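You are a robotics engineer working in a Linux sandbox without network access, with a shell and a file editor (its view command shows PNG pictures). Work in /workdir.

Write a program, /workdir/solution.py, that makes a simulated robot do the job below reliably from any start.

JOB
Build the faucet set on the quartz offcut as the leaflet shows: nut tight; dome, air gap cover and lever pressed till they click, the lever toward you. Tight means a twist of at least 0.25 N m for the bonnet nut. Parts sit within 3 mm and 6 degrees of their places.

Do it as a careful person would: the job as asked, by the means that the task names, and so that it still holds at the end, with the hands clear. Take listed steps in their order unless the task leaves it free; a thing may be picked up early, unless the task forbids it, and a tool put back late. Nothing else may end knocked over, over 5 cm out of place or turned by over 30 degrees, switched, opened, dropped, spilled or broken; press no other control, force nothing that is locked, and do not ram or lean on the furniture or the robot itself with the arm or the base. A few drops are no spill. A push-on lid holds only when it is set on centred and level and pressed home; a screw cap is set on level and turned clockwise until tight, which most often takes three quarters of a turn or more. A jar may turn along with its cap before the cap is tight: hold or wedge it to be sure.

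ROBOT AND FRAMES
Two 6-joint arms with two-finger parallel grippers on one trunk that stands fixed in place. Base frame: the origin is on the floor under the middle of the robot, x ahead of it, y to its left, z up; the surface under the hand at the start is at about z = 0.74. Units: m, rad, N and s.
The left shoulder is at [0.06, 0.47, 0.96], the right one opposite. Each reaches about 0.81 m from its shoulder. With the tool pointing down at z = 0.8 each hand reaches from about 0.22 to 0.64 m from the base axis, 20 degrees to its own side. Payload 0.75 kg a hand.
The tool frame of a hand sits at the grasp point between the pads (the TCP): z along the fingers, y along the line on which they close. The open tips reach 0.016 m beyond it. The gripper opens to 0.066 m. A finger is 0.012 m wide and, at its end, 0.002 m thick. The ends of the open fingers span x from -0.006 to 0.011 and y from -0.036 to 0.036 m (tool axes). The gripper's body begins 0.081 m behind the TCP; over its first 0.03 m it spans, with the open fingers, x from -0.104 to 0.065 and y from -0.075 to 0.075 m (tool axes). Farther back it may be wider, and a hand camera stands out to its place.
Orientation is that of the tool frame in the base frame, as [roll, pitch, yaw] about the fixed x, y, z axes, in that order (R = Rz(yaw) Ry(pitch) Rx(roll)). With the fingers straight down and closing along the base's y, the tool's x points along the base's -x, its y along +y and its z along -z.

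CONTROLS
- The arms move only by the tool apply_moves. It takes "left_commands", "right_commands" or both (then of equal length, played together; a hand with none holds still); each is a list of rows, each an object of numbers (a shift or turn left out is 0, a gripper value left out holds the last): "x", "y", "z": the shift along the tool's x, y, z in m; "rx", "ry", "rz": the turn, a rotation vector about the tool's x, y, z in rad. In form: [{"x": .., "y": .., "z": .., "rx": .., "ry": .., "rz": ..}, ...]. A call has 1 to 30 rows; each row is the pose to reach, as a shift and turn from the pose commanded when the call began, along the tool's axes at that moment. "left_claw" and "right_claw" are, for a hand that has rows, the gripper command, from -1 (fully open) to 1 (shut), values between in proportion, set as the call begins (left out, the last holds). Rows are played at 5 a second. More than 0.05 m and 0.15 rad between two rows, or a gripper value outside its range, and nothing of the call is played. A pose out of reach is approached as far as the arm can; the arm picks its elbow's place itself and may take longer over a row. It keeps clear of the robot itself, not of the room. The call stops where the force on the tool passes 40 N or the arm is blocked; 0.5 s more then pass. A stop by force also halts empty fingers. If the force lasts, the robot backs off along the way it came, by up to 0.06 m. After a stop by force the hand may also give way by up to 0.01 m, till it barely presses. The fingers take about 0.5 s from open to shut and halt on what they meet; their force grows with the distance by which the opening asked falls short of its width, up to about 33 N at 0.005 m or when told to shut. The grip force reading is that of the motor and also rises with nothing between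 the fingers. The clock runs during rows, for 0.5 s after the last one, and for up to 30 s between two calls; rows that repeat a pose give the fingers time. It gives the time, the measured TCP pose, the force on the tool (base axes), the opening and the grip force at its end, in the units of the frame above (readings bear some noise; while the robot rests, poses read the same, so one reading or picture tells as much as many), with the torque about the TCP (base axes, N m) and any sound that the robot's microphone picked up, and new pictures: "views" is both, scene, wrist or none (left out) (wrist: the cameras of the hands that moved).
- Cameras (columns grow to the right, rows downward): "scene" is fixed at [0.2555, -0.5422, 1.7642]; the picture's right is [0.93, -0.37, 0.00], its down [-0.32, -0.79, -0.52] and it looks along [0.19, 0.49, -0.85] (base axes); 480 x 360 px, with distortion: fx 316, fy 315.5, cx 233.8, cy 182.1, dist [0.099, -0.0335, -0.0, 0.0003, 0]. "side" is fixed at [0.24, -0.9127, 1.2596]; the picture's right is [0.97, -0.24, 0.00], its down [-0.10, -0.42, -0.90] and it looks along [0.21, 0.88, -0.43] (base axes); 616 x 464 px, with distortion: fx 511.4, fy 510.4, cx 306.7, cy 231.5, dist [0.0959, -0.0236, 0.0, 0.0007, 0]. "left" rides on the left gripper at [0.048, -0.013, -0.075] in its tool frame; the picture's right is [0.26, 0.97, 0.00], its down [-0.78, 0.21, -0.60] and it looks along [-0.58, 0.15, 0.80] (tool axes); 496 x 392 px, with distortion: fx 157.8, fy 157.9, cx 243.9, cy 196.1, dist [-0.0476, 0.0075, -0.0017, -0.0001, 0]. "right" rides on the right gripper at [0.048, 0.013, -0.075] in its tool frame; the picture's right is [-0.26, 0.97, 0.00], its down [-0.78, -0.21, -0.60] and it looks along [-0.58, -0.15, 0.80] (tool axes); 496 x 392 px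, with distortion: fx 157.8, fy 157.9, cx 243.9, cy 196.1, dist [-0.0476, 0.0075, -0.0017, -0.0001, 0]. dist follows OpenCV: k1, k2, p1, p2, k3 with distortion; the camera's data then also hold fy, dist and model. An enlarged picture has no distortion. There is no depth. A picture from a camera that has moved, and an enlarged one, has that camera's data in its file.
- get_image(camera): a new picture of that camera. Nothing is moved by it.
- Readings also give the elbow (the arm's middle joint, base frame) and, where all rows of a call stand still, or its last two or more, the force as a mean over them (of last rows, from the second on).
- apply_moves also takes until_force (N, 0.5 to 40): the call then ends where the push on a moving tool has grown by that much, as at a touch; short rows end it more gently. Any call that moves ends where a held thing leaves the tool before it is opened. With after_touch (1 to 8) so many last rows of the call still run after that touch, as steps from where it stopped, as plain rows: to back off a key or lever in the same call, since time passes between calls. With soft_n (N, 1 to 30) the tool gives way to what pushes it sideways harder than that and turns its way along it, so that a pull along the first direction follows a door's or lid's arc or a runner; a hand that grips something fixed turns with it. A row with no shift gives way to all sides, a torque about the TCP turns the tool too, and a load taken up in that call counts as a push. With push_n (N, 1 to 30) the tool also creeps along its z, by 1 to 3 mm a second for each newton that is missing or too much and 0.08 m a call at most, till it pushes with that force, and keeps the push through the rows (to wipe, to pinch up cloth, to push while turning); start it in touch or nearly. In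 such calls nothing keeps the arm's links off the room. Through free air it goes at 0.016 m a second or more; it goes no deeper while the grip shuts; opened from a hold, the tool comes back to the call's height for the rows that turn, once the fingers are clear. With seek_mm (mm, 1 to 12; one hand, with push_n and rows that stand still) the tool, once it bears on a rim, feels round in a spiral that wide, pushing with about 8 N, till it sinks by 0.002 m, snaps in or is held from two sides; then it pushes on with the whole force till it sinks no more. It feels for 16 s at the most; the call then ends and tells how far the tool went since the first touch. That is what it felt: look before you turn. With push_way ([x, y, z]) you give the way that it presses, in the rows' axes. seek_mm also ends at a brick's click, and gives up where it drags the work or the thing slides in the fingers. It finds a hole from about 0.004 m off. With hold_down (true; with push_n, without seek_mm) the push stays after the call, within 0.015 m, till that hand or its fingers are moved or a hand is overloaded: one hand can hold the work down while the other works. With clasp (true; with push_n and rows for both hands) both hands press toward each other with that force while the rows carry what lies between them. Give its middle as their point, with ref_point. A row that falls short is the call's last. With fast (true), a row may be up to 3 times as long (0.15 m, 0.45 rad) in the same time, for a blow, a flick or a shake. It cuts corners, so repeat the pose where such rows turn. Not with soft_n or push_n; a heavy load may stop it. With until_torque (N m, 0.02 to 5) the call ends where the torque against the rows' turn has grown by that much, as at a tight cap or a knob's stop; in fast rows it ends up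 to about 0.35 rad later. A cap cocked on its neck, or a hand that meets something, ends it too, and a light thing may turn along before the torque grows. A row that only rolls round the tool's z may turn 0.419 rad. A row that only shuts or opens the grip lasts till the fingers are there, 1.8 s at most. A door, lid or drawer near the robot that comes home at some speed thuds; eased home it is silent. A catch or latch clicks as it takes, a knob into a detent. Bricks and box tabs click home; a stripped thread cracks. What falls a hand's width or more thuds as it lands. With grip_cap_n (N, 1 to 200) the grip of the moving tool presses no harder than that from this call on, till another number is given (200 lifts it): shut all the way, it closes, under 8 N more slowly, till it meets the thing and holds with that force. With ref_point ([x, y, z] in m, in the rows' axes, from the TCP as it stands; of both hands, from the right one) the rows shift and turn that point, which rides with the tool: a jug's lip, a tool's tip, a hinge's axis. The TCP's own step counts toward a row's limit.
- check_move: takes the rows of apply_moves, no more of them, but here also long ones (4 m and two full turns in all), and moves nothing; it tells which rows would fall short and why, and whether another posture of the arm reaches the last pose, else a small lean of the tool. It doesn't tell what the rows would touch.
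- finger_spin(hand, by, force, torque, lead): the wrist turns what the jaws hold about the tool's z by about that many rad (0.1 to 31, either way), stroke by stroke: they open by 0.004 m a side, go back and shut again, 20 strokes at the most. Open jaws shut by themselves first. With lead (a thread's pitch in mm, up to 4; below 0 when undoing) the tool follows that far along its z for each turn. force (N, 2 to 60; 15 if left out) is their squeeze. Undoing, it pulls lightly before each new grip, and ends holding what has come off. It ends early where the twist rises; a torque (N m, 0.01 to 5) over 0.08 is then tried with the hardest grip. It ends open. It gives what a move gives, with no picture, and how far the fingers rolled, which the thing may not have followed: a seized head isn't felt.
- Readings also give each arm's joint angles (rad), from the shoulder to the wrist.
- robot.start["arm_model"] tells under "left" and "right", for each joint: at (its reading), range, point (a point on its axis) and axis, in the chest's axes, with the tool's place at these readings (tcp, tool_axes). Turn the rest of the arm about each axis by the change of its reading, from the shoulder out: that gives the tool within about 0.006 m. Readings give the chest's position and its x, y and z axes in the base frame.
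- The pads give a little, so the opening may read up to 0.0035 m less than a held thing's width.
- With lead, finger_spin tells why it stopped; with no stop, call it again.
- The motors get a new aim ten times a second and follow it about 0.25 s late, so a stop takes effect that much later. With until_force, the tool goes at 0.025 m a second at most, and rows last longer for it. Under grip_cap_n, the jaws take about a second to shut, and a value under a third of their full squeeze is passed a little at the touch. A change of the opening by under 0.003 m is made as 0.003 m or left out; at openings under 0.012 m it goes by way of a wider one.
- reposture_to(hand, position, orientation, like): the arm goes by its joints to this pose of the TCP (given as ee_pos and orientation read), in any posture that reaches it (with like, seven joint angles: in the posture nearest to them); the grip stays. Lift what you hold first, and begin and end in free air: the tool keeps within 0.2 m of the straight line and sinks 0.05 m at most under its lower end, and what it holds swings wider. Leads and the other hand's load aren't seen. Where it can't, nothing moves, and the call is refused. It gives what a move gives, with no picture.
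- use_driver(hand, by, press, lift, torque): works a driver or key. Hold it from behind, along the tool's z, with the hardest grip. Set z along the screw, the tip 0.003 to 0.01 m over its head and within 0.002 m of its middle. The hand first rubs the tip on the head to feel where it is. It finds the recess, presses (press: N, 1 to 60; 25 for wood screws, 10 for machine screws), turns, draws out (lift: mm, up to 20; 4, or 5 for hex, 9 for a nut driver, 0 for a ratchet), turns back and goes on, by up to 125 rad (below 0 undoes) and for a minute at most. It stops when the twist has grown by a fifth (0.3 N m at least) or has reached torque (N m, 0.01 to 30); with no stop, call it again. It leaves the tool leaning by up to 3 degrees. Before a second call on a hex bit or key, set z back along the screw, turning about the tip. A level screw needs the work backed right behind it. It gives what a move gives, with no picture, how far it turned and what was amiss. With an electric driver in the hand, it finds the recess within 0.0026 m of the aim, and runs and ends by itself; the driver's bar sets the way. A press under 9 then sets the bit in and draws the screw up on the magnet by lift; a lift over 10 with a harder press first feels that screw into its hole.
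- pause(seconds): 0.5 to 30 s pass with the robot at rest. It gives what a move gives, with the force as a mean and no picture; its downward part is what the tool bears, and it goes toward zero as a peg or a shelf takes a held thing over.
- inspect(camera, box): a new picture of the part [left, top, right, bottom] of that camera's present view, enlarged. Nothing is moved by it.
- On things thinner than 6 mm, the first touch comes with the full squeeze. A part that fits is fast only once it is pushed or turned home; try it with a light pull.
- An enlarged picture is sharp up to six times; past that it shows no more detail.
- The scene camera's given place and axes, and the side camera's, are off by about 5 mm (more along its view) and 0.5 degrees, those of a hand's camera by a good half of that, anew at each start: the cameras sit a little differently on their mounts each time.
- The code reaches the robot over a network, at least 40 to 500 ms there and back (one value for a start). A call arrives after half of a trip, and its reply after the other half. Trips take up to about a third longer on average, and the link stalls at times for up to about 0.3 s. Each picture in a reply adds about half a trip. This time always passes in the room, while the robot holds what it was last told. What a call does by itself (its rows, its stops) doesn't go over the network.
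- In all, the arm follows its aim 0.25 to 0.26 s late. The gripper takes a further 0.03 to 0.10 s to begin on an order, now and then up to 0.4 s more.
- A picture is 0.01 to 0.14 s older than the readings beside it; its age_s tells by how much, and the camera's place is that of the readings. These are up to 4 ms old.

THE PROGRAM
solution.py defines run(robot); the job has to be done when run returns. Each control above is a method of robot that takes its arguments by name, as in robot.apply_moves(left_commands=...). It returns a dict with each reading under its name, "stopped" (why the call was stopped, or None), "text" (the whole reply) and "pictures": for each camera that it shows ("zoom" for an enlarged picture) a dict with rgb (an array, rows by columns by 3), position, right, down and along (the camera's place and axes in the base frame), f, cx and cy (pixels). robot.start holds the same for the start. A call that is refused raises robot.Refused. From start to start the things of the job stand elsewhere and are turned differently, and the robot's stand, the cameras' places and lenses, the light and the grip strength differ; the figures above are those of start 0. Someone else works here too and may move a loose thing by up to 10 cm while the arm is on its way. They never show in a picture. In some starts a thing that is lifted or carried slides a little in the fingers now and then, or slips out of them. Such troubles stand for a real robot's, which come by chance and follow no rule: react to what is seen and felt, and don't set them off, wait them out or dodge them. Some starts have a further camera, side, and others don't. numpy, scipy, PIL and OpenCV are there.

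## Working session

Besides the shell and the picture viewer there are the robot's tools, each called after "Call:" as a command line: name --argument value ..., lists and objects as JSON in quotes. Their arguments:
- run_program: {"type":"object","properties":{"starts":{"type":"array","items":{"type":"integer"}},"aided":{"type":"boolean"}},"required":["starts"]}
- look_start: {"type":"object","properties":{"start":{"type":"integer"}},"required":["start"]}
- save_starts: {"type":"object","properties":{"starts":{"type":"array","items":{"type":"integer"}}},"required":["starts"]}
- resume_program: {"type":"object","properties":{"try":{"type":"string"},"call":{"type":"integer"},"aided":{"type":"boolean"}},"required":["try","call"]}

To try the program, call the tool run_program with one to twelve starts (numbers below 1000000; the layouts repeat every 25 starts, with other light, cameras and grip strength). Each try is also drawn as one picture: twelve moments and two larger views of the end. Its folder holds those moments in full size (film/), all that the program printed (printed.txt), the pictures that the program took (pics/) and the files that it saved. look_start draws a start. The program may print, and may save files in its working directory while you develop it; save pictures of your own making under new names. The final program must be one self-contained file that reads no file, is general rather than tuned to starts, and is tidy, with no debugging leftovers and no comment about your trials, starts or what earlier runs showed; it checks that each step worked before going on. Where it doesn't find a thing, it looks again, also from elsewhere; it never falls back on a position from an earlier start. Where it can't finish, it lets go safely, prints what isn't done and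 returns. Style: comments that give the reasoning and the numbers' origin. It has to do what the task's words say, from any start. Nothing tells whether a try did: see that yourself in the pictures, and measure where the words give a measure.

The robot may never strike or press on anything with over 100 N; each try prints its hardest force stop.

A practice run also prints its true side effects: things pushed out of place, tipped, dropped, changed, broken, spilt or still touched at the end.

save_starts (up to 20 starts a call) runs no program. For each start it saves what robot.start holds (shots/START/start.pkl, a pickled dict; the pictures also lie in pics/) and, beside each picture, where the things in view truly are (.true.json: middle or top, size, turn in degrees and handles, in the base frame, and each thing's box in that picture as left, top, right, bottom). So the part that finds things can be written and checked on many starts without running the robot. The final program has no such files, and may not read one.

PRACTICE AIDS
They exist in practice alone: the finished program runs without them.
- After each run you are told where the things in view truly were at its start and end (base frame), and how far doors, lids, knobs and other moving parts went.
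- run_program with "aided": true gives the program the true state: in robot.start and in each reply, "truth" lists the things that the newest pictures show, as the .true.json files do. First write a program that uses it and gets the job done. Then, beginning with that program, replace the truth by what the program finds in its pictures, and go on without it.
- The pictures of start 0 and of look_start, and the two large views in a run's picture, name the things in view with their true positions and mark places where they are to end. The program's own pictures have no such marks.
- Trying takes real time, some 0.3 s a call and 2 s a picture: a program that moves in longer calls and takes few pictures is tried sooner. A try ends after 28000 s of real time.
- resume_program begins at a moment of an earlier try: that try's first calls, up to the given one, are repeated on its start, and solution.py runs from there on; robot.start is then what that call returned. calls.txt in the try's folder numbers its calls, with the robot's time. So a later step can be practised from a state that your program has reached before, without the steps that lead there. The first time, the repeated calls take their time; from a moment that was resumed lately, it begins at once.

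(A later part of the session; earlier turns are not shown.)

```bash
cd /workdir; cat src/f_parts.py src/f_search.py src/h_eyes.py
```

```text
# ----------------------------------------------------------------------------
# The parts: where they go and how they can be held
# ----------------------------------------------------------------------------

YAWS = np.arange(-165, 181, 15) * DEG
TILTS = np.array([-45, -30, -15, 0, 12, 22, 30, 37, 44, 51, 58, 70, 90, 110]) * DEG
SPOUT_FROM_ABOVE = cKDTree(SPOUT.cloud[:, :2])
TIP_CORNERS = np.array([(x, 0, FINGER_CUTS[0][0]) for x in FINGER_CUTS[0][1]]) * MM

# A way to hold a part: the tool's pose in the part's frame, the spot between
# the fingers that is put on the part, the widths shut and open, a cost, whether
# it is firm enough to fit the part with, and how far a finger under an overhang
# (the pump's nozzle) has to be drawn back before the open hand can rise.
Grasp = namedtuple("Grasp", "pose pad width opening cost firm back")
# A round stretch of a part that the fingers can close on.
Band = namedtuple("Band", "centre axis radius")


def floor(points):
    """The height of the slab, the board or the table under each point. There is room under the slab, too."""
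    x, y, z = np.moveaxis(points, -1, 0) / MM
    on_board = (x > BOARD_X[0]) & (x < BOARD_X[1]) & (y > BOARD_Y[0]) & (y < BOARD_Y[1])
    on_slab = (np.abs(x) < SLAB_X) & (np.abs(y) < SLAB_Y) & (z > -15)
    return np.where(on_slab, 0, np.where(on_board, BOARD_TOP, TABLE_TOP)) * MM


def raised(T, height):
    return moved(T, np.asarray(height)[..., None] * Z)


def overreach(poses):
    """How high a part has to be let go for the fingertips to stay 1 mm above its seat."""
    lowest = (poses[..., 2, :3] @ TIP_CORNERS.T).min(-1) + poses[..., 2, 3]
    return np.where(lowest < -0.1 * MM, MM - lowest, 0)


def band(centre, axis, radius):
    return Band(np.array(centre) * MM, unit(axis), radius * MM)


def upward(R, up=Z):
    """The way up along which fingers with the axes R leave a part without rubbing on it."""
    return unit(up - (up @ R[:3, 1]) * R[:3, 1])


def grasps_on(shape, band, R, pad, cost, firm=True, spare=16, up=Z):
    """The grasp with the tool's axes R on a band, as a list: empty if the hand,
    open or shut, would touch another bit of the part."""
    G, width = pose(band.centre - R @ pad, R), round(2 * band.radius / MM)
    opening = min(width + spare, round(WIDEST / MM))
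    rest = shape.cloud[norm(np.cross(shape.cloud - band.centre, band.axis)) > band.radius + 0.8 * MM]
    room = min(gap(palm(1).solids + palm(-1).solids, G, shape.cloud, 6 * MM),
               *(gap(fingers(w).solids, G, rest, 6 * MM) for w in (width, opening)))
    shadow = (rest[::3] - np.arange(8, 70, 8)[:, None, None] * MM * upward(R, up)).reshape(-1, 3)
    for back in np.arange(0, 50, 10) * MM if room > 1.5 * MM else ():
        if gap(fingers(opening).solids, G @ pose(-back * Z), shadow, 6 * MM) > 0.8 * room:
            return [Grasp(G, pad, 2 * band.radius, opening * MM, cost + 1 - room / (6 * MM), firm, back)]
    return []


class Part:
    """A loose part. Lengths are given in mm.

    seat: its origin's place in the finished set.
    entry, clear: the heights of its origin at which it meets what it fits on,
        and at which it passes over everything there.
    holds: bands round its axis, as (height, radius, how far the fingertips may
        reach below the part's bottom).
    limbs: further bands, good enough to carry or turn it by.
    facing: "keyed" if it goes on one way round only, "swivels" if it can be
        turned afterward; a round part has none.
    press: the push (N) that the hand gives it before letting go.
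    top: for a part that clicks, its top's height and the opening with which
        both fingertips land on that top.
    weight, centre: about what it weighs (N), and where.
    """

    def __init__(self, name, shape, seat, entry, holds, clear=None, limbs=(), facing=None, press=4, top=None, weight=0,
                 centre=(0, 0, 0)):
        self.name, self.shape, self.facing, self.press = name, shape, facing, press
        self.seat, self.entry, self.clear = pose(np.array(seat) * MM), entry * MM, (clear or entry) * MM
        self.weight, self.centre = weight, np.array(centre) * MM
        self.bands = [band((0, 0, height), Z, radius) for height, radius, _ in holds] + list(limbs)
        # Its pose; whether that is certain; whether it has clicked or is tight; whether it is finished.
        self.T, self.sure, self.fast, self.mounted = None, False, False, False

        self.grasps = []
        for hold, (height, _, under) in zip(self.bands, holds):
            for tilt in TILTS:
                # The grip's middle lies between the fingertip's lowest corner
                # and the pad's middle, as far up as the room below allows.
                corner = TIP_CORNERS[0] + ramp(tilt, -0.1, 0.1) * (TIP_CORNERS[1] - TIP_CORNERS[0])
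                depth = (corner - PAD) @ [np.sin(tilt), 0, np.cos(tilt)]
                share = min(1, (height + under) * MM / max(depth, 1e-6))
                for R in pointing(YAWS, tilt):
                    self.grasps += grasps_on(shape, hold, R, corner + share * (PAD - corner), 0.6 * (1 - share) + 0.4 * (tilt < 0))
        # Once mounted, the spout and the lever are best turned by their far ends.
        self.handles = [grasp for yaw in (0, np.pi) for R in pointing(yaw, TILTS) if shape in (SPOUT, LEVER)
                        for grasp in grasps_on(shape, limbs[-1], R, PAD, -0.5, spare=24)]
        self.handles = [grasp for grasp in self.grasps + self.handles if not grasp.back]
        self.presses = [grasp for tilt in TILTS[5:10] for R in pointing(YAWS, tilt) if top
                        for grasp in grasps_on(shape, band((0, 0, top[0] + 4), Z, top[1] / 2), R, TIP_CORNERS[1], 0, spare=0)]

    @property
    def middle(self):
        return apply(self.T, self.shape.middle)

    @property
    def lift(self):
        """How far it has to rise to be off any stand that it may be on."""
        if self.on_post(self.T):
            return max(self.clear + 12 * MM - self.T[2, 3], 0.01)
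        return 0.05 if self.shape is SPOUT else 0.03

    def on_post(self, T):
        """Whether, at the pose T, it is upright over its seat."""
        return norm((T - self.seat)[:2, 3]) < 8 * MM and T[2, 2] > np.cos(20 * DEG) and T[2, 3] > self.seat[2, 3] - 0.012

    def overhung(self, T):
        """Whether, at the pose T, it lies under the mounted spout, or too near that for a finger."""
        return self.shape is not SPOUT and SPOUT_FROM_ABOVE.query(apply(T, self.shape.hull)[:, :2])[0].min() < 20 * MM

    def misturn(self, yaw):
        """How far it has to be turned back from a yaw. The pump's nozzle can't swing past the faucet."""
        return wrap(yaw - np.pi / 2) + np.pi / 2 if self.shape is PUMP else yaw

    def rests(self):
        """The ways it stands or lies by itself on a flat top: poses over the origin."""
        turns = {SPOUT: [rot(-15.2 * DEG * Y)], PUMP: [rot(side * 98 * DEG * X) for side in (1, -1)]}.get(self.shape, [np.eye(3)])
        # One that has toppled may also stay on its side, with the tip of its tube or handle on the top.
        if self.shape in (CARTRIDGE, COVER) and self.T[2, 2] < 0.5:
            turns.append(rot(swing(self.T[:3, 2], spin(Z, bearing(self.T[:3, 2])) @ X)) @ self.T[:3, :3])
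        if self.shape in (SPOUT, LEVER) and self.T[2, 2] < 0.5:
            turns += [rot(-6 * DEG * Y) @ rot(side * 90 * DEG * X) for side in (1, -1)]
        return [pose(-np.r_[(R @ self.shape.middle)[:2], (self.shape.hull @ R[2]).min()], R) for R in turns]


def kit():
    """The parts in the leaflet's order."""
    thin = [(2, 27, 4), (2, 27, 0)]
    tube = [band((x, 0, 11.1 - 0.37 * x), (1, 0, -0.37), 10) for x in (-55, -68, -82, -145)]
    handle = [band((x, 0, 15.5 - 0.16 * x), (1, 0, -0.16), 8.1) for x in (-35, -55, -75)]
    return [
        Part("base ring", BASE_RING, (0, 0, 0), 76, [(4, 29, 3), (4, 29, -0.5)]),
        Part("lower bearing ring", BEARING_RING, (0, 0, 9.8), 76, thin),
        Part("spout", SPOUT, (0, 0, 13.8), 76, [(45, 27, 0)], limbs=tube, facing="swivels", press=15, weight=2,
             centre=(-65, 0, 38)),
        Part("upper bearing ring", BEARING_RING, (0, 0, 61.8), 76, thin),
        Part("cartridge", CARTRIDGE, (0, 0, 51), 76, [(49, 12.45, 0), (28, 17.35, 0)], facing="keyed", press=12,
             limbs=[band((0, 0, 7), Z, 17.35)], weight=0.4, centre=(0, 0, 28)),
        Part("nut", NUT, (0, 0, 74), 86, [(16, 26.35, 0)], clear=124),
        Part("dome", DOME, (0, 0, 90.5), 106, [(6, 26.2, -1)], clear=124, press=24, top=(14, 33)),
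        Part("lever", LEVER, (0, 0, 105), 124, [(16, 19.5, -2)], limbs=handle, facing="keyed", press=24, top=(24.6, 16),
             weight=0.8, centre=(-18, 0, 17)),
        Part("air gap cover", COVER, (0, SIDE, 1.5), 42, [(40, 22.5, 0), (30, 22.5, 0)], press=24, top=(52, 16),
             limbs=[band((0, 0, 18), Z, 22.5)], weight=0.5, centre=(0, 0, 30)),
        Part("soap pump", PUMP, (0, -SIDE, -30.5), 14, [(84, 12.9, 0), (55, 12.9, 0)], limbs=[band((0, 0, 35), Z, 5.6)],
             facing="swivels", press=10, weight=0.5, centre=(-3, 0, 62))]


# ----------------------------------------------------------------------------
# Finding parts: every way a part can rest is tried at every pixel of its
# colour, and the best tries are fitted and weighed against each other
# ----------------------------------------------------------------------------

Find = namedtuple("Find", "shape T views like evidence")
SAMPLES = 40
# Directions spread evenly over the sphere, some 16 degrees apart.
HEIGHTS = np.linspace(-1, 1, 162)
DIRECTIONS = spin(Z, 2.39996 * np.arange(162))[..., 0] * np.sqrt(1 - HEIGHTS ** 2)[:, None] + HEIGHTS[:, None] * Z


@lru_cache(maxsize=None)
def template(shape, direction):
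    """Even samples of what shows from one of DIRECTIONS: of the edges (place,
    direction) and of the skin (place, normal, colour, whether it is chrome)."""
    def drawn(weights):
        return np.searchsorted(np.cumsum(weights), (np.arange(SAMPLES) + 0.5) / SAMPLES * weights.sum())

    way = DIRECTIONS[direction]
    camera = Camera(pose(shape.middle + 0.35 * way, rot(swing(Z, -way))), 1, (10, 10), (20, 20))
    *_, weights, edges = camera.contour(shape, IDENTITY, 150)
    skin, _, facing = camera.surface(shape, IDENTITY)
    skin = skin[drawn(facing)]
    return np.column_stack([shape.edges[edges[drawn(weights)], :6], shape.skin[skin, :6], shape.colours[skin],
                            shape.chrome[skin]]).astype(np.float32)


@lru_cache(maxsize=None)
def stances(shape):
    """The turns in which a shape may rest, a few mm apart at its ends."""
    leaning = [rot(t * DEG * unit([-66, 0, 74])) for t in range(-60, 61, 30)]
    turns, step = {
        # On its stands or on the socket and the nozzle, either of which may be off the board; or on its side.
        SPOUT: ([rot(-t * DEG * Y) for t in (0, 14, 20)] + [rot(t * DEG * X) for t in (90, -90)], 3),
        LEVER: ([rot(t * DEG * X) for t in (0, 90, -90, 180)], 5),
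        # Upright in its holder, on either side, or propped on the ends of its tube and nozzle.
        PUMP: ([np.eye(3)] + [rot(t * DEG * X) for t in (95, -95, 116, -116)] + [rot(-45 * DEG * Y) @ R for R in leaning], 7.5),
        CARTRIDGE: ([np.eye(3), rot(90 * DEG * Y)], 10),
        COVER: ([np.eye(3), rot(90 * DEG * Y)], 10),
    }.get(shape, ([rot(t * DEG * Y) for t in (0, 21, 42, 63, 90)], 20))      # flat, or leaning on something
    R = np.concatenate([spin(Z, np.arange(0, 360, step) * DEG) @ turn for turn in turns])
    if shape not in (SPOUT, LEVER, PUMP):
        R = R[np.unique(R[..., 2].round(3) + 0.0, axis=0, return_index=True)[1]]
    return R, (R[:, 2] @ shape.hull.T).min(1)


def dropped(shape, T):
    """T raised or lowered till the shape just touches the top under it."""
    points = apply(T, shape.hull)
    return raised(T, (floor(points) - points[:, 2]).max())


def scan(picture, shapes, tile=40, margin=280):
    """Likely poses of the shapes on the board or the table, from one picture: (score, shape, pose, picture, pixel)."""
    # Layers for the templates to be laid on: edges in 8 directions, the colours, and an empty one.
    layers = np.pad(np.vstack([picture.layers * picture.free, picture.colours]), ((0, 1), (margin, margin), (margin, margin)))
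    strides = np.array([1, layers.shape[2], layers[0].size])
    stride = int(np.clip(2.6 * MM * picture.f / (picture.eye[2] - BOARD_TOP * MM), 2, 6))
    level, found = -0.04, []
    for shape in shapes:
        R, lowest = stances(shape)
        colour, each = np.bincount(shape.colours).argmax(), np.arange(len(R))
        spots = np.argwhere(picture.colours[colour, ::stride, ::stride].T > 0.6) * stride
        spots = spots[np.all(np.abs(picture.at_height(spots, level)[:, :2] - [0.02, 0]) < [0.36, 0.62], 1)]
        for corner in np.unique(spots // tile, axis=0):
            # Within a tile the view changes too little to matter.
            pixels = spots[np.all(spots // tile == corner, 1)]
            if len(pixels) < 4:
                continue
            middle = pixels.mean(0)
            ray = unit(picture.rays(middle))
            table = np.array([template(shape, k) for k in (-ray @ R @ DIRECTIONS.T).argmax(1)])
            edges, along, skin, normals = (table[..., k:k + 3] @ R.swapaxes(1, 2) for k in (0, 3, 6, 9))
            shown = ~((table[..., 13] > 0) & mirrors_wood(normals, ray))
            # The sample that is laid on the pixel: one of the right colour that faces the camera.
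            anchors = skin[each, (shown * (table[..., 12] == colour) * (1 - normals @ ray + normals[..., 2])).argmax(1)]
            heights = anchors[:, 2] - lowest + floor(picture.at_height(middle, level))
            origins = (picture.at_height(middle, heights) - anchors)[:, None]
            at = picture.project(origins + edges)
            turn = bearing(picture.project(origins + edges + 1e-3 * along) - at) / np.pi * 8 + 4
            layer = np.hstack([turn.round() % 8, np.where(shown, 8 + table[..., 12], len(layers) - 1)])
            at = np.clip(np.hstack([at, picture.project(origins + skin)]) - middle, -margin, margin - 1)
            index = (np.dstack([at.round(), layer]) @ strides).astype(int)
            weights = np.repeat(np.column_stack([np.full(len(R), 2.5 / SAMPLES), 1 / (shown.sum(1) + 3)]), SAMPLES, 1)
            scores = np.array([(layers.take(index + k) * weights).sum(1) for k in (pixels + margin) @ strides[:2]]).T
            for k in np.argsort(-scores.max(1))[:4]:
                pixel = pixels[scores[k].argmax()]
                T = dropped(shape, pose(picture.at_height(pixel, heights[k]) - anchors[k], R[k]))
                T = pose(picture.at_height(pixel, T[2, 3] + anchors[k, 2]) - anchors[k], R[k])
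                found.append((scores[k].max(), shape, T, picture, pixel))
    return found


def comb(pictures, shapes):
    """Likely poses on the slab, in the same form. Colours tell nothing on the speckled grey
    quartz, so each stance is tried every 2 mm against the edges of all pictures at once."""
< truncated lines 260-415 >
...icture.claim([(shape, T)])
            picture.scene.append((shape, T))
        fitted = [judged(*f[:3]) if norm((f.T - T)[:3, 3]) < 0.25 else f for f in fitted
                  if f.shape in shapes and not alike(shape, T, f.T)]


def leaflet_place(pictures):
    """The leaflet's pose: where along the board its lower part shows no wood."""
    sheet = np.array([(190 + 0.56 * h, y, h - 67) for h in (10, 30, 50, 70) for y in range(-208, 209, 4)]) * MM
    shifts = np.arange(-300, 301, 2)[:, None] * MM * Y
    score = -norm(shifts)
    for picture in pictures:
        pixels = picture.project(sheet + shifts[:, None])
        u, v = np.moveaxis(np.clip(pixels, 0, picture.size - 1).astype(int), -1, 0)
        score = score + ((picture.colours[GREY, v, u] - 0.4) * (picture.free[v, u] & picture.inside(pixels))).sum(1)
    return pose(shifts[score.argmax()])


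# ----------------------------------------------------------------------------
# Looking: for the slab, for loose parts, and at a part in or under the hand
# ----------------------------------------------------------------------------

# Places to look at, on one side of the slab (mm); together they take in the
# board and the table round it. The second set lies between the first.
SURVEYS = [(-150, 130), (-150, 380), (120, 400), (130, 190)], [(-200, 20), (-200, 280), (-40, 500), (10, 270), (200, 330)]
# Edge support is 0.36 or more for a right pose of the slab, and 0.32 at most for a wrong one.
SUPPORTED = 0.33
# The evidence for a part in view is 3 to 35, and mostly under 2.5 where there is none.
PLAIN = 2.5


class Eyes(Workplace):
    @staticmethod
    def slab_in(picture, guesses, reach):
        """The best fit of the slab near the guesses: support, pose, information."""
        fits = []
        for T in guesses:
            T, information = fit([picture], SLAB, picture.align(SLAB, T, reach), doubt(0.02, 0.08), (6, 4, 2, 1.2))
            support, count = picture.support(SLAB, T)
            fits.append((support * ramp(count, 0, 300), T, information))       # a mere corner proves nothing
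        return max(fits, key=lambda f: f[0])

    @staticmethod
    def misviews(picture, T):
        """Before calibration the camera may be rolled by 6 degrees, and 20 mm too near or far."""
        along = picture.T[:3, 2]
        return [moved(T, depth * along, roll * along) for roll in (0, -0.05, 0.05, -0.1, 0.1) for depth in (0, -0.02, 0.02)]

    def find_slab(self, arm):
        """Looks over the table for the brass body with the slab's outline round it."""
        for y in 0, -0.2, 0.2:
            arm.assume(pose([0.55, y, 0.74 - TABLE_TOP * MM]))       # the table is at 0.74 m
            self.travel(arm, next(self.viewpoints(arm, 0 * Z, (0.45, 0.38))))
            picture = arm.look(0 * Z, 0.26)
            _, _, sizes, middles = cv2.connectedComponentsWithStats((picture.colours[BRASS] > 0.5).astype(np.uint8))
            places = picture.at_height(middles[1 + np.argsort(-sizes[1:, cv2.CC_STAT_AREA])], 0.04) - 0.04 * Z
            for place in places[norm(places) < 0.25][:4]:
                support, T, information = self.slab_in(picture, self.misviews(picture, pose(place)), 20)
                note("find slab", picture, [(SLAB, T)], support=support, off=difference(T, IDENTITY) * 1000)
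                if support > SUPPORTED:
                    arm.learn(picture, T, information)
                    return
        raise Trouble("the quartz offcut isn't to be seen")

    def calibrate(self, arm):
        """Ties the arm's readings to the slab, by pictures from postures far apart."""
        choices = np.array(list(self.viewpoints(arm, 0.02 * Z, (0.24, 0.32, 0.4))))
        choices = choices[arm.tool(choices)[:, 2, 3] > 0.11]
        q, visited = choices[0], []
        for _ in range(10):
            self.travel(arm, q)
            picture = arm.look(0.02 * Z, 0.15)
            guesses = self.misviews(picture, IDENTITY)
            support, T, information = self.slab_in(picture, *((guesses, 50) if len(arm.sightings) < 4 else (guesses[:3], 14)))
            note("calibrate", picture, [(SLAB, T)], support=support, off=difference(T, IDENTITY) * 1000)
            if support > SUPPORTED:
                arm.learn(picture, T, information)
            if len(arm.sightings) == 7:
                return
            visited.append(q)
            q = choices[norm((choices[:, None] - visited) * [2, 2, 1, 1, 1, 0.5]).min(1).argmax()]
        raise Trouble(f"the {arm.side} camera doesn't make out the slab")

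    def views(self, point, radius, distances, slants=(0, 20, 40)):
        """Pictures of a point from ever new directions, the steepest first."""
        for arm in sorted(self.arms, key=lambda arm: norm(arm.base[:3, 3] - point) + 0.08 * arm.parked):
            choices = np.array(list(self.viewpoints(arm, point, distances, slants))).reshape(-1, 6)
            ways = unit(arm.camera(choices)[:, :3, 3] - point)
            merit, novelty = 0.3 * ways[:, 2] - np.linspace(0, 0.1, len(ways)), np.full(len(ways), 0.6)
            while len(ways) and novelty.max() > 0.15:
                k = np.argmax(merit + novelty)
                self.travel(arm, choices[k], WIDEST)
                yield arm.look(point, radius)
                novelty = np.minimum(novelty, angle_between(ways, ways[k]))

    def identify(self, pictures, sought, on_slab=False):
        """Updates the poses of the parts sought from pictures, beside the slab or on it. Returns those not found."""
        if not pictures:
            return sought
        known = [(POSTS if on_slab else SLAB, IDENTITY)] + [(p.shape, p.T) for p in self.parts if p.T is not None and p not in sought]
        for picture in pictures:
            picture.scene = picture.scene[:1] + known
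            picture.claim(picture.scene)
        if len(self.leaflet) > 1:
            self.leaflet = [(LEAFLET, leaflet_place(pictures))]
        for picture in pictures:
            picture.claim(self.leaflet)
            picture.scene += self.leaflet + [(STANDS, IDENTITY)]
        missing, shapes = list(sought), [p.shape for p in sought]
        # Either kind of ring passes for the other unless both are tried.
        if any(ring in shapes for ring in RINGS):
            shapes += {p.shape for p in self.parts if p.shape in RINGS and p.shape not in shapes and not p.mounted}
        for shape, T in recognise(pictures, shapes, [(p.shape, p.T) for p in sought if p.T is not None], on_slab):
            matches = [p for p in missing if p.shape is shape]
            if matches:
                part = min(matches, key=lambda p: 1 if p.T is None else norm((p.T - T)[:3, 3]))
                part.T, part.sure = T, unmistakable(pictures, shape, T)
                missing.remove(part)
            if not missing:
                break
        for picture in pictures: note("identify", picture, [(p.shape, p.T) for p in sought if p not in missing], missing=[p.name for p in missing])
        return missing

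    def survey(self):
        """Looks all over the board for the loose parts. Those not found have no pose afterward."""
        missing = [part for part in self.parts if not part.mounted]
        for places in SURVEYS:
            sides = (1, -1) if self.arms[1].parked else (-1, 1)
            points = [np.array([x, side * y, -45]) * MM for side in sides for x, y in places]
            missing = self.identify([p for point in points for p in islice(self.views(point, 0.16, (0.4, 0.34)), 2)], missing)
            for part in missing:
                part.T = None
            if not missing:
                return

    def locate(self, part):
        """Finds a loose part's exact pose: where it was, else round there, else anywhere
        on the board and the table. One that has fallen may also be on the slab, or on its post."""
        def closely():
            views, on_slab = self.views(part.middle, part.shape.radius + 0.04, (0.26, 0.32)), floor(part.middle) == 0
            if self.identify(list(islice(views, 2)), [part], on_slab):
                return False
            # The cartridge's key may face away, and the cover's vents don't show from straight above.
            for _ in range(3):
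                if not part.sure:
                    self.identify(list(islice(views, 1)), [part], on_slab)
            return True

        if part.T is not None:
            if closely():
                return
            near = [p for p in self.parts if not p.mounted and (p.T is None or norm(p.middle - part.middle) < 0.1)]
            pictures = list(islice(self.views(part.middle, 0.13 + part.shape.radius, (0.4, 0.34)), 2))
            if part not in self.identify(pictures, near) and closely():
                return
        self.survey()
        for y in -0.06, 0.06:
            if part.T is None:
                self.identify(list(islice(self.views(y * Y, 0.1, (0.28, 0.34)), 3)), [part], on_slab=True)
        if part.T is None:
            part.T = part.seat
            self.measure(part)
        else:
            closely()

    def sight(self, arm, part, spread):
        """Refines a resting part's pose from just above it. Returns how far off it was."""
        # From there, the pump on its flange shows too few edges to better what was measured from the sides.
        if part.shape is PUMP and part.on_post(part.T):
            return 0
        middle = part.middle
        picture = arm.look(middle, part.shape.radius + 4 * spread)
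        picture.scene += self.scene(part)
        prior = doubt_about(pose(middle), part.T, [spread, spread, 1.5 * MM], [0.03, 0.03, 0.06])
        T, evidence = hunt([picture], part.shape, part.T, prior, orbit(part.T, middle, fanned(0.05, 0.15, 9)[:, None] * Z),
                           (4 * spread, 4 * spread, 1.5 * MM))
        note("sight " + part.name, picture, [(part.shape, T), (part.shape, part.T)], ev=evidence, like=likeness([picture], part.shape, T), off=difference(T, part.T) * 1000)
        if evidence < PLAIN or likeness([picture], part.shape, T) < 0.65:
            raise Trouble(f"the {part.name} isn't where it was")
        part.T = T
        return norm(part.middle - middle)

    def sight_held(self, picture=None):
        """Refines the held part's pose in the hand, in which it may have slid or swung."""
        part, arm = self.held, self.holder
        self.check_grip(arm, part, self.grasp)
        picture = picture or arm.look(apply(arm.tool() @ self.hold, part.shape.middle), part.shape.radius + 0.015)
        picture.scene += self.scene(part)
        tool = arm.tool()
        expected, pinch = tool @ self.hold, tool @ pose(PINCH)
        # The fingers centre a part; it is freest to turn about the line on which they close.
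        prior = doubt_about(pinch, expected, [1.5 * MM, 0.8 * MM, 1.5 * MM], [0.02, 0.03, 0.02])
        poses = orbit(expected, pinch[:3, 3], fanned(0.06, 0.9, 41)[:, None] * tool[:3, 1])
        T, evidence = hunt([picture], part.shape, expected, prior, poses, (10 * MM, 3 * MM, 10 * MM), tool[:3, :3])
        note("held " + part.name, picture, [(part.shape, T), (part.shape, expected)], ev=evidence, off=difference(inverse(tool) @ T, self.hold) * 1000, w=arm.width * 1000)
        self.hold = inverse(tool) @ T

    @staticmethod
    def check_grip(arm, part, grasp):
        # The pads give by up to 3.5 mm; a narrower grip has caught only a rim.
        if not -3.9 * MM < arm.width - grasp.width < 3 * MM:
            raise Trouble(f"the {part.name} isn't properly between the fingers")

    def anchor(self, picture, part, T):
        """Ties a picture of a part at T to the slab in it.

        The slab is loose and may have slid, and the calibration leaves about
        1 mm. So the frame is moved, level, to where the part's seat seems to be.
        """
        built = Assembly(SLAB, [(p.shape, p.T) for p in self.parts if p.mounted and p is not part])
        hand, tool = picture.scene[0]
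        picture.scene = [(hand, tool), (part.shape, T)]
        slab, evidence = hunt([picture], built, IDENTITY, doubt([MM, MM, 0.7 * MM], [0.003, 0.003, 0.004]),
                              pose(R=spin(Z, fanned(0.02, 0.15, 9))), (20 * MM, 20 * MM, 0), loyalty=1)
        note("seat " + part.name, picture, [(SLAB, slab), (part.shape, T)], ev=evidence, slab=difference(slab, IDENTITY) * 1000)
        picture.T = inverse(slab) @ picture.T
        picture.scene = [(hand, inverse(slab) @ tool)] + built.members
        entry = np.r_[part.seat[:2, 3], part.entry]
        level = pose((apply(slab, entry) - entry) * [1, 1, 0]) @ orbit(IDENTITY, entry, rotvec(slab) * Z)
        for arm in self.arms:
            arm.reframe(level)
        for other in self.parts:
            if other.T is not None and not other.on_post(other.T):
                other.T = inverse(level) @ other.T
        return picture

    def sight_entry(self):
        """Looks at the held part and its seat together."""
        part, arm = self.held, self.holder
        picture = arm.look((arm.tool() @ self.hold)[:3, 3], np.clip(2 * part.shape.radius, 0.065, 0.11))
        self.sight_held(picture)
        self.anchor(picture, part, arm.tool() @ self.hold)

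    def measure(self, part, pictures=None):
        """Finds how high a part is on its post and how it is turned, from the
        pictures given or from two sides. A loose one that isn't there has no pose afterward."""
        if pictures is None:
            radius = part.shape.radius + 0.04
            pictures = islice(self.views(part.middle, radius, 0.16 + radius * np.array([0.5, 1]), (35, 55)), 2)
        pictures = [self.anchor(picture, part, part.T) for picture in pictures]
        low, high = part.seat[2, 3] - 0.008, part.entry + 0.005
        turns = bearing(part.T[:3, 0]) + (fanned(0.15, 1.5, 49) if part.facing else np.zeros(1))
        expected = pose(np.r_[part.seat[:2, 3], part.T[2, 3]], spin(Z, bearing(part.T[:3, 0])))
        poses = pose(np.r_[part.seat[:2, 3], (low + high) / 2], spin(Z, turns))
        T, evidence = hunt(pictures, part.shape, expected, doubt([0.7 * MM, 0.7 * MM, 2 * MM], [0.02, 0.02, 0.06]), poses,
                           (0, 0, (high - low) / 2))
        if part.shape is PUMP:
            T = nozzle_turned(pictures, T)
        for picture in pictures: note("mounted " + part.name, picture, [(part.shape, T)], ev=evidence, like=likeness(pictures, part.shape, T), T=difference(T, pose(part.seat[:3, 3] * [1, 1, 0])) * [1000, 1000, 1000, 1 / DEG, 1 / DEG, 1 / DEG])
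        # The post's own edges may pass for a part's, but not its colours. Likeness is 1.1 or more for a
        # part that is there; 0.7 or more for chrome, which mirrors what is round it.
        if evidence < PLAIN or likeness(pictures, part.shape, T) < (0.5 if part.shape.chrome.any() else 0.9):
            part.T = part.T if part.mounted else None
            raise Trouble(f"the {part.name} isn't to be seen")
        part.T = T
```

```bash
cd /workdir; cat src/i_hands.py src/j_run.py
```

```text
# ----------------------------------------------------------------------------
# Handling the parts
# ----------------------------------------------------------------------------

# The nut sinks 1.5 mm a turn and is home after four turns.
PITCH, NUT_HOME = 1.5 * MM, 68.3 * MM


class Hands(Eyes):
    def rise(self, arm, height, **options):
        arm.follow(arm.line(moved(arm.tool(), height * upward(arm.tool()))), speed=0.06, rest=1, **options)

    def approach(self, arm, part, grasp):
        """Comes down on a part with open fingers, looking at it twice on the way."""
        def over(height):
            tool = part.T @ grasp.pose
            return moved(tool, height * upward(tool))

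        top = max(apply(part.T, part.shape.hull)[:, 2].max(), 0, part.clear * part.on_post(part.T))
        # The sum of the rows sent strays from the commanded pose by some mm in a hundred calls.
        arm.aim_known = False
        self.travel(arm, arm.joints(over(top + 0.03 - over(0)[2, 3])), WIDEST)
        self.sight(arm, part, 4 * MM)
        arm.follow(arm.line(over(0.022)), speed=0.08, opening=grasp.opening, rest=1)
        if self.sight(arm, part, 2.5 * MM) > 9 * MM:
            raise Trouble(f"the {part.name} has been moved")
        arm.follow(arm.line(over(0.012)), speed=0.05, rest=1)
        arm.follow(arm.line(over(MM)), speed=0.03, rest=1)
        arm.settle(over(0), 1 * MM)
        note("at grasp", off=difference(arm.tool(), over(0)) * 1000)
        if norm(difference(arm.tool(), over(0))[:3]) > 5 * MM:
            raise Trouble(f"the hand doesn't get to the {part.name}")

    def shut(self, arm, part, grasp, force=200):
        arm.set_grip(0, 4 if force == 200 else 6, grip_cap_n=force)
        note("gripped", width=arm.width * 1000, wanted=grasp.width * 1000, force=arm.reply[arm.side + "_gripper_force"])
        if force == 200:
            self.check_grip(arm, part, grasp)

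    def pick(self, arm, part, grasp):
        self.approach(arm, part, grasp)
        self.shut(arm, part, grasp)
        self.held, self.hold, self.grasp, self.holder = part, inverse(arm.tool()) @ part.T, grasp, arm
        arm.follow(arm.line(raised(arm.tool(), part.lift)), speed=0.05, rest=1)

    def release(self, rise):
        arm, part = self.holder, self.held
        part.T, self.held = arm.tool() @ self.hold, None
        arm.set_grip(self.grasp.opening, 2)
        if self.grasp.back and part.on_post(part.T):
            arm.follow(arm.line(arm.tool() @ pose(-self.grasp.back * Z)), speed=0.04, rest=1)
        self.rise(arm, rise)

    def put(self, site):
        """Sets the held part down for a new grip."""
        arm, part = self.holder, self.held
        self.travel(arm, arm.joints(raised(site @ inverse(self.hold), 0.03)))
        self.sight_held()
        goal = site @ inverse(self.hold)
        goal = raised(goal, max(-1 * MM, 0.5 * MM - self.headroom(arm, goal, self.grasp.opening)))
        arm.follow(arm.line(raised(goal, 6 * MM)), speed=0.05, rest=1)
        for _ in range(3):
            arm.follow([arm.joints(goal)], speed=0.02, rest=1)
            note("put", off=difference(arm.tool(), goal) * 1000)
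            if difference(arm.tool(), goal)[2] < 1.8 * MM:
                break
        self.release(0.04)
        part.T = moved(site, (part.T - site)[:3, 3] * [1, 1, 0])

    def insert(self, site):
        """Lowers the held part over its post, presses it and lets go."""
        arm, part, planned, clicks = self.holder, self.held, self.hold, self.holder.clicks

        def at(z, shift=(0, 0, 0), turn=0):
            return moved(raised(site, z - site[2, 3]), shift, turn * Z) @ inverse(self.hold)

        def height():
            return (arm.tool() @ self.hold)[2, 3]

        def look():
            self.sight_entry()
            if angle_between(self.hold[:3, 2], planned[:3, 2]) > 12 * DEG or norm((self.hold - planned)[:3, 3]) > 8 * MM:
                raise Trouble(f"the {part.name} has shifted in the fingers")

        self.travel(arm, arm.joints(at(part.clear + 12 * MM)))
        look()
        if part.clear > part.entry:
            arm.settle(at(part.clear + 6 * MM), 2 * MM)
            arm.follow(arm.line(at(part.entry + 8 * MM)), speed=0.04, rest=1)
            look()
        arm.settle(at(part.entry + 5 * MM), 1 * MM)
        note("settled", off=difference(arm.tool(), at(part.entry + 5 * MM)) * 1000)

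        # The arm is soft (about 3 mm a newton), so a part that catches is pushed only lightly.
        drop = overreach(inverse(self.hold))
        bottom, entered, stalls = site[2, 3] + drop, part.entry - 8 * MM, 0
        rest = np.linspace(entered, bottom + (MM if drop else -2 * MM), 2 + int((entered - bottom) / 0.012))
        for z in np.r_[part.entry, part.entry - 4 * MM, rest]:
            arm.follow([arm.joints(at(z))], speed=0.03, rest=1)
            note("down", z=z * 1000, off=difference(arm.tool(), at(z)) * 1000, F=np.array(arm.reply[arm.side + "_ft_force"]))
            if z == entered:
                # A part that has caught on one side swings in the fingers instead of stopping them.
                hold = self.hold
                look()
                self.hold = hold
            while height() > max(z + 3.5 * MM, bottom + 5 * MM):
                stalls += 1
                if stalls > 5:
                    raise Trouble(f"the {part.name} jams")
                look()
                here = height()
                arm.settle(at(here + 3 * MM), 1 * MM)
                # Feels for the way in along a circle, a keyed part turning to and fro as well.
                vigour = min(stalls, 3)
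                radius, turn = 0.8 * MM * vigour, 3 * DEG * vigour * (part.facing == "keyed")
                circle = [at(here - MM, radius * spin(Z, phase)[0], turn * np.sin(phase)) for phase in np.arange(9) * np.pi / 4]
                arm.follow(arm.joints(np.array([at(here - MM)] + circle)), speed=0.02, force=-2 * vigour * Z)
                arm.follow([arm.joints(at(min(z, height())))], speed=0.03, rest=1)
                note("wiggled", stalls=stalls, before=here * 1000, after=height() * 1000)
        if not drop:
            self.bear_down(arm, np.linspace(0, part.press, 2 + part.press // 7)[1:], clicks)
        part.fast = bool(part.presses) and arm.clicks > clicks
        self.release(max(0.03, part.clear + 0.02 - arm.tool()[2, 3]))

    @staticmethod
    def bear_down(arm, forces, clicks):
        """Presses ever harder till there is a click, and eases off again."""
        for force in forces:
            if arm.clicks == clicks and not arm.reply["stopped"]:
                arm.bear(arm.q, -force * Z)
                note("press", N=force, z=arm.tool()[2, 3] * 1000, F=np.array(arm.reply[arm.side + "_ft_force"]), w=arm.width * 1000)
        arm.bear(arm.q)

    def press(self, part):
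        """Presses on a part's top with the fingertips, harder than a pinch can."""
        arm, grasp, _ = self.sweep(part, part.presses, 0)
        clicks = arm.clicks
        self.approach(arm, part, grasp)
        arm.follow([arm.joints(raised(part.T @ grasp.pose, -6 * MM))], speed=0.02, rest=1)
        self.bear_down(arm, (8, 16, 24, 30, 36, 50), clicks)
        part.fast = arm.clicks > clicks
        self.rise(arm, 0.03)

    @staticmethod
    def arc(arm, part, grasp, start, end):
        """Readings along the way of a grasp as the part turns about its axis."""
        turns = np.linspace(start, end, 2 + int(abs(end - start) / (8 * DEG)))[1:]
        return arm.joints(part.T @ pose(R=spin(Z, turns)) @ grasp.pose)

    def tighten(self, nut):
        """Screws the nut down by strokes round its axis.

        The slab is loose, and a hand that went on turning a tight nut would
        drag it along. So the strokes are made with a light grip, which slips
        at about 0.2 N m, till the nut sinks no more.
        """
        arm, grasp, turn = self.sweep(nut, nut.handles, -150 * DEG)
        note("sweep", arm=arm.side, turn=turn / DEG, tilt=np.arccos(-grasp.pose[2, 2]) / DEG)
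        yaw, before = bearing(nut.T[:3, 0]), np.inf
        self.approach(arm, nut, grasp)
        for _ in range(int(7 * 2 * np.pi / -turn)):
            # Seen from one posture, the height repeats to 0.05 mm.
            self.measure(nut, [arm.look(nut.T[:3, 3], 0.065)])
            nut.T = pose(nut.T[2, 3] * Z, spin(Z, yaw))
            sunk, before = before - nut.T[2, 3], nut.T[2, 3]
            if sunk < 0.5 * PITCH * -turn / (2 * np.pi):
                nut.fast = self.withstands(arm, nut, grasp, turn)
                if nut.fast:
                    break
            arm.settle(nut.T @ grasp.pose, 1.5 * MM)
            self.shut(arm, nut, grasp, 8)
            for start, end in pairwise(np.linspace(0, turn, 4)):
                arm.follow(self.arc(arm, nut, grasp, start, end), speed=0.13, force=-2 * Z, rest=1)
                # Fingers that slip begin to drag the nut sideways; on a free one they stray 2.5 mm at most.
                if norm((arm.tool() - nut.T @ pose(R=spin(Z, end)) @ grasp.pose)[:2, 3]) > 4 * MM:
                    break
            note("stroke", z=before * 1000, end=end / DEG, M=arm.reply[arm.side + "_moment"][2], off=difference(arm.tool(), nut.T @ pose(R=spin(Z, end)) @ grasp.pose) * 1000)
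            arm.follow([arm.q], opening=WIDEST, rest=1)
            arm.follow(self.arc(arm, nut, grasp, end, 0), rest=1)
        self.rise(arm, 0.06)

    def withstands(self, arm, nut, grasp, turn):
        """Twists the nut with the hardest grip, following it as it yields. Returns
        whether the twist read 0.6 N m three times: the 0.25 N m asked for, and
        more than the 0.3 N m of joint friction that turning a free nut reads."""
        # Shoulder and elbow have the most friction: this is done where they needn't move.
        turns = np.linspace(0, turn, 16)
        q = arm.joints(nut.T @ pose(R=spin(Z, turns)) @ grasp.pose)
        first = turns[np.abs(np.diff(q, axis=0)[:12, 1:3]).sum(1).argmin()]
        arm.follow(self.arc(arm, nut, grasp, 0, first), rest=1)
        arm.settle(nut.T @ pose(R=spin(Z, first)) @ grasp.pose, 1.5 * MM)
        self.shut(arm, nut, grasp)
        start, firm = arm.tool(), 0
        for _ in range(20):
            turned = difference(arm.tool(), start)[5]
            here, ahead = orbit(start, 0 * Z, np.outer([turned, turned - 0.05], Z))
            # The nut has twelve flats, and even this grip slips on a corner: within 30 degrees
            # it meets a flat. Fingers that slip on one side only would roll off the nut.
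            if firm == 3 or turned < -33 * DEG or norm(apply(arm.tool(), PINCH) - apply(here, PINCH)) > 3.5 * MM:
                break
            arm.bear(arm.joints(here), twist=-0.9 * Z, way=np.clip((arm.joints(ahead) - arm.joints(here)) / 0.01, -1, 1))
            if arm.reply["stopped"]:
                raise Trouble(arm.reply["stopped"])
            firm += arm.reply[arm.side + "_moment"][2] > 0.6
            note("twist", turned=turned / DEG, M=arm.reply[arm.side + "_moment"][2], w=arm.width * 1000)
        arm.bear(arm.q)
        arm.set_grip(WIDEST, 2)
        arm.follow(self.arc(arm, nut, grasp, first + turned, 0), rest=1)
        return firm == 3

    def swivel(self, part):
        """Turns a mounted part till its front faces the robot."""
        # Half the tolerance, for its turn and for its middle's place; a little more after each try.
        allowed, turn = min(3 * DEG, 1.5 * MM / abs(part.shape.middle[0])), 0
        for ease in np.linspace(0, 1.5 * DEG, 6):
            if abs(bearing(part.T[:3, 0])) < allowed + ease:
                return
            # A round head rolls a few degrees farther than the fingers turn, so an overshoot is taken back by half.
            wanted = -part.misturn(bearing(part.T[:3, 0]))
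            arm, grasp, turn = self.sweep(part, part.handles, wanted / 2 if wanted * turn < 0 else wanted)
            note("swivel", arm=arm.side, turn=turn / DEG)
            self.approach(arm, part, grasp)
            self.shut(arm, part, grasp, 12)
            self.check_grip(arm, part, grasp)
            for start, end in pairwise(np.linspace(0, turn, 2 + int(abs(turn) / (15 * DEG)))):
                arm.follow(self.arc(arm, part, grasp, start, end), speed=0.08, rest=1)
                # A free part reads up to 0.65 N m, mostly friction; at 2 N m the slab is dragged along.
                if norm(arm.reply[arm.side + "_moment"]) > 1:
                    raise Trouble(f"the {part.name} doesn't turn freely")
            part.T = part.T @ pose(R=spin(Z, turn))
            arm.settle(part.T @ grasp.pose, 1.5 * MM)
            arm.set_grip(grasp.opening, 2)
            self.rise(arm, 0.03)
            self.measure(part)
        if abs(bearing(part.T[:3, 0])) > 5 * DEG:
            raise Trouble(f"the {part.name} doesn't stay turned toward the robot")

    def fasten(self, part):
        """Finishes a part that is on its post. Returns False if it has to be taken off and set on anew."""
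        def within(height):
            return part.T[2, 3] < part.seat[2, 3] + height and part.T[2, 2] > np.cos(5 * DEG)

        self.measure(part)
        if part.shape is NUT and within(2.5 * MM):
            self.tighten(part)
            self.measure(part)
            if not part.fast or part.T[2, 3] > NUT_HOME + 2 * MM:
                raise Trouble("the nut isn't tight")
        for _ in range(2):
            if part.presses and not part.fast and within(8 * MM):
                self.press(part)
                self.measure(part)
        if not (part.fast if part.presses else within(2.5 * MM)):
            return False
        # Even the keyed parts have some degrees of play.
        if part.facing:
            self.swivel(part)
        part.T = pose(NUT_HOME * Z if part.shape is NUT else part.seat[:3, 3], spin(Z, bearing(part.T[:3, 0])))
        part.mounted = True
        return True

    def recover(self):
        """Takes all force off, and lifts the hands clear of what they were at."""
        for arm in self.arms:
            if not arm.parked:
                arm.follow([arm.q], rest=1, may_stop=True)
                part, rise = self.held if arm is self.holder else None, 0.04
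                if part:
                    part.T = arm.tool() @ self.hold
                    if arm.width > self.grasp.width / 2:
                        self.grasp = self.grasp._replace(width=arm.width)
                        rise = part.lift if part.on_post(part.T) else 0.01
                    else:
                        self.held = None
                        # Unless it was threaded on its post already, it has to be looked for.
                        if not part.on_post(part.T) or part.T[2, 3] > part.entry:
                            fallen = dropped(part.shape, part.T)
                            part.T = None if part.on_post(fallen) else fallen
                elif arm.grip == 0 and arm.width > 2 * MM:
                    arm.set_grip(min(arm.width + 0.014, WIDEST), may_stop=True)
                self.rise(arm, rise, may_stop=True)

    def lay_aside(self):
        """Sets the held part down just as it hangs in the fingers."""
        arm, part = self.holder, self.held
        part.T = arm.tool() @ self.hold
        spots = np.unique([apply(T, part.shape.middle).round(3) for T in self.stagings(part)], axis=0)
        sites = np.array([dropped(part.shape, moved(orbit(part.T, part.middle, yaw * Z), spot - part.middle))
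                          for spot in spots for yaw in YAWS])
        tools, cloud = sites @ inverse(self.hold), self.cloud(part)
        tools = raised(tools, np.maximum(-self.headroom(arm, tools), 0))
        tree, cost = cKDTree(cloud), awkwardness(arm.joints(tools)) + 20 * tools[:, 2, 3]
        for k in np.argsort(cost)[:np.isfinite(cost).sum()]:
            if min(self.room(arm, tools[k], cloud), tree.query(apply(sites[k], part.shape.cloud))[0].min()) > 10 * MM:
                return self.put(sites[k])
        raise Trouble(f"there is no place to put the {part.name} down")

    def mount(self, part, only_aside=False):
        """Brings a part to its seat and fastens it, or only out from under the
        spout's place. Starts over after any trouble."""
        spout, bumped = next(other for other in self.parts if other.shape is SPOUT), False
        shunned, tries, losses, reason = [], 0, 0, f"the {part.name} doesn't go home"
        for _ in range(14):
            try:
                if not self.held:
                    # Whatever went wrong may have swung the spout or shifted the slab.
                    if bumped and spout.mounted and part is not spout:
                        bumped = False
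                        self.fasten(spout)
                    if part.T is None or not part.on_post(part.T):
                        self.locate(part)
                    if part.on_post(part.T) and self.fasten(part):
                        return
                    if only_aside and not part.overhung(part.T):
                        return
                    leg = self.plan(part, shunned, part.sure and not only_aside)
                    if leg is None:
                        raise Trouble(f"no grip brings the {part.name} to its seat")
                    shunned.append((leg.arm, part.T @ leg.grasp.pose))
                    self.pick(leg.arm, part, leg.grasp)
                    tries = 0
                self.sight_held()
                # A grip that has failed twice, or on a part whose marks weren't seen, is given up.
                leg = self.plan(part, direct=part.sure and tries < 2 and not only_aside)
                tries += 1
                if leg is None or tries > 4:
                    self.lay_aside()
                elif leg.final:
                    self.insert(leg.site)
                else:
                    self.put(leg.site)
            except (Trouble, self.robot.Refused) as trouble:
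                note("TROUBLE", what=trouble)
                reason, losses, bumped = str(trouble), losses + (part.T is None), True
                self.recover()
                if losses > 3:
                    break
        raise Trouble(reason)

    def prepare(self):
        """Calibrates both arms and finds the parts."""
        left, right = self.arms
        for arm in self.arms:
            arm.assume(pose([0.55, 0, 0.74 - TABLE_TOP * MM]))
            arm.synchronise()
            arm.find_tips()
        self.find_slab(right)
        self.calibrate(right)
        left.assume(right.root @ inverse(right.base))
        self.calibrate(left)
        self.survey()

    def build(self):
        """Mounts the parts in the leaflet's order."""
        for k, part in enumerate(self.parts):
            # What lies where the spout's tube is going to hang would be hard to get at.
            for later in self.parts[k + 1:] if part.shape is SPOUT else ():
                if later.T is not None and later.overhung(later.T):
                    self.mount(later, only_aside=True)
            self.mount(part)
        # Later steps may have brushed against what swivels.
        for part in self.parts:
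            if part.facing == "swivels":
                self.mount(part)

    def withdraw(self):
        """Puts down what is held and draws both arms back."""
        for step in [self.lay_aside] * bool(self.held) + [partial(self.travel, arm, PARKED) for arm in self.arms if not arm.parked]:
            try:
                step()
            except (Trouble, self.robot.Refused) as trouble:
                print("While withdrawing:", trouble)
                self.recover()


def run(robot):
    hands = Hands(robot)
    try:
        hands.prepare()
        hands.build()
        print("The faucet set is built.")
    except (Trouble, robot.Refused) as trouble:
        print(f"Stopped: {trouble}.")
        print("Not done:", ", ".join(part.name for part in hands.parts if not part.mounted) or "the last check")
    hands.withdraw()
```

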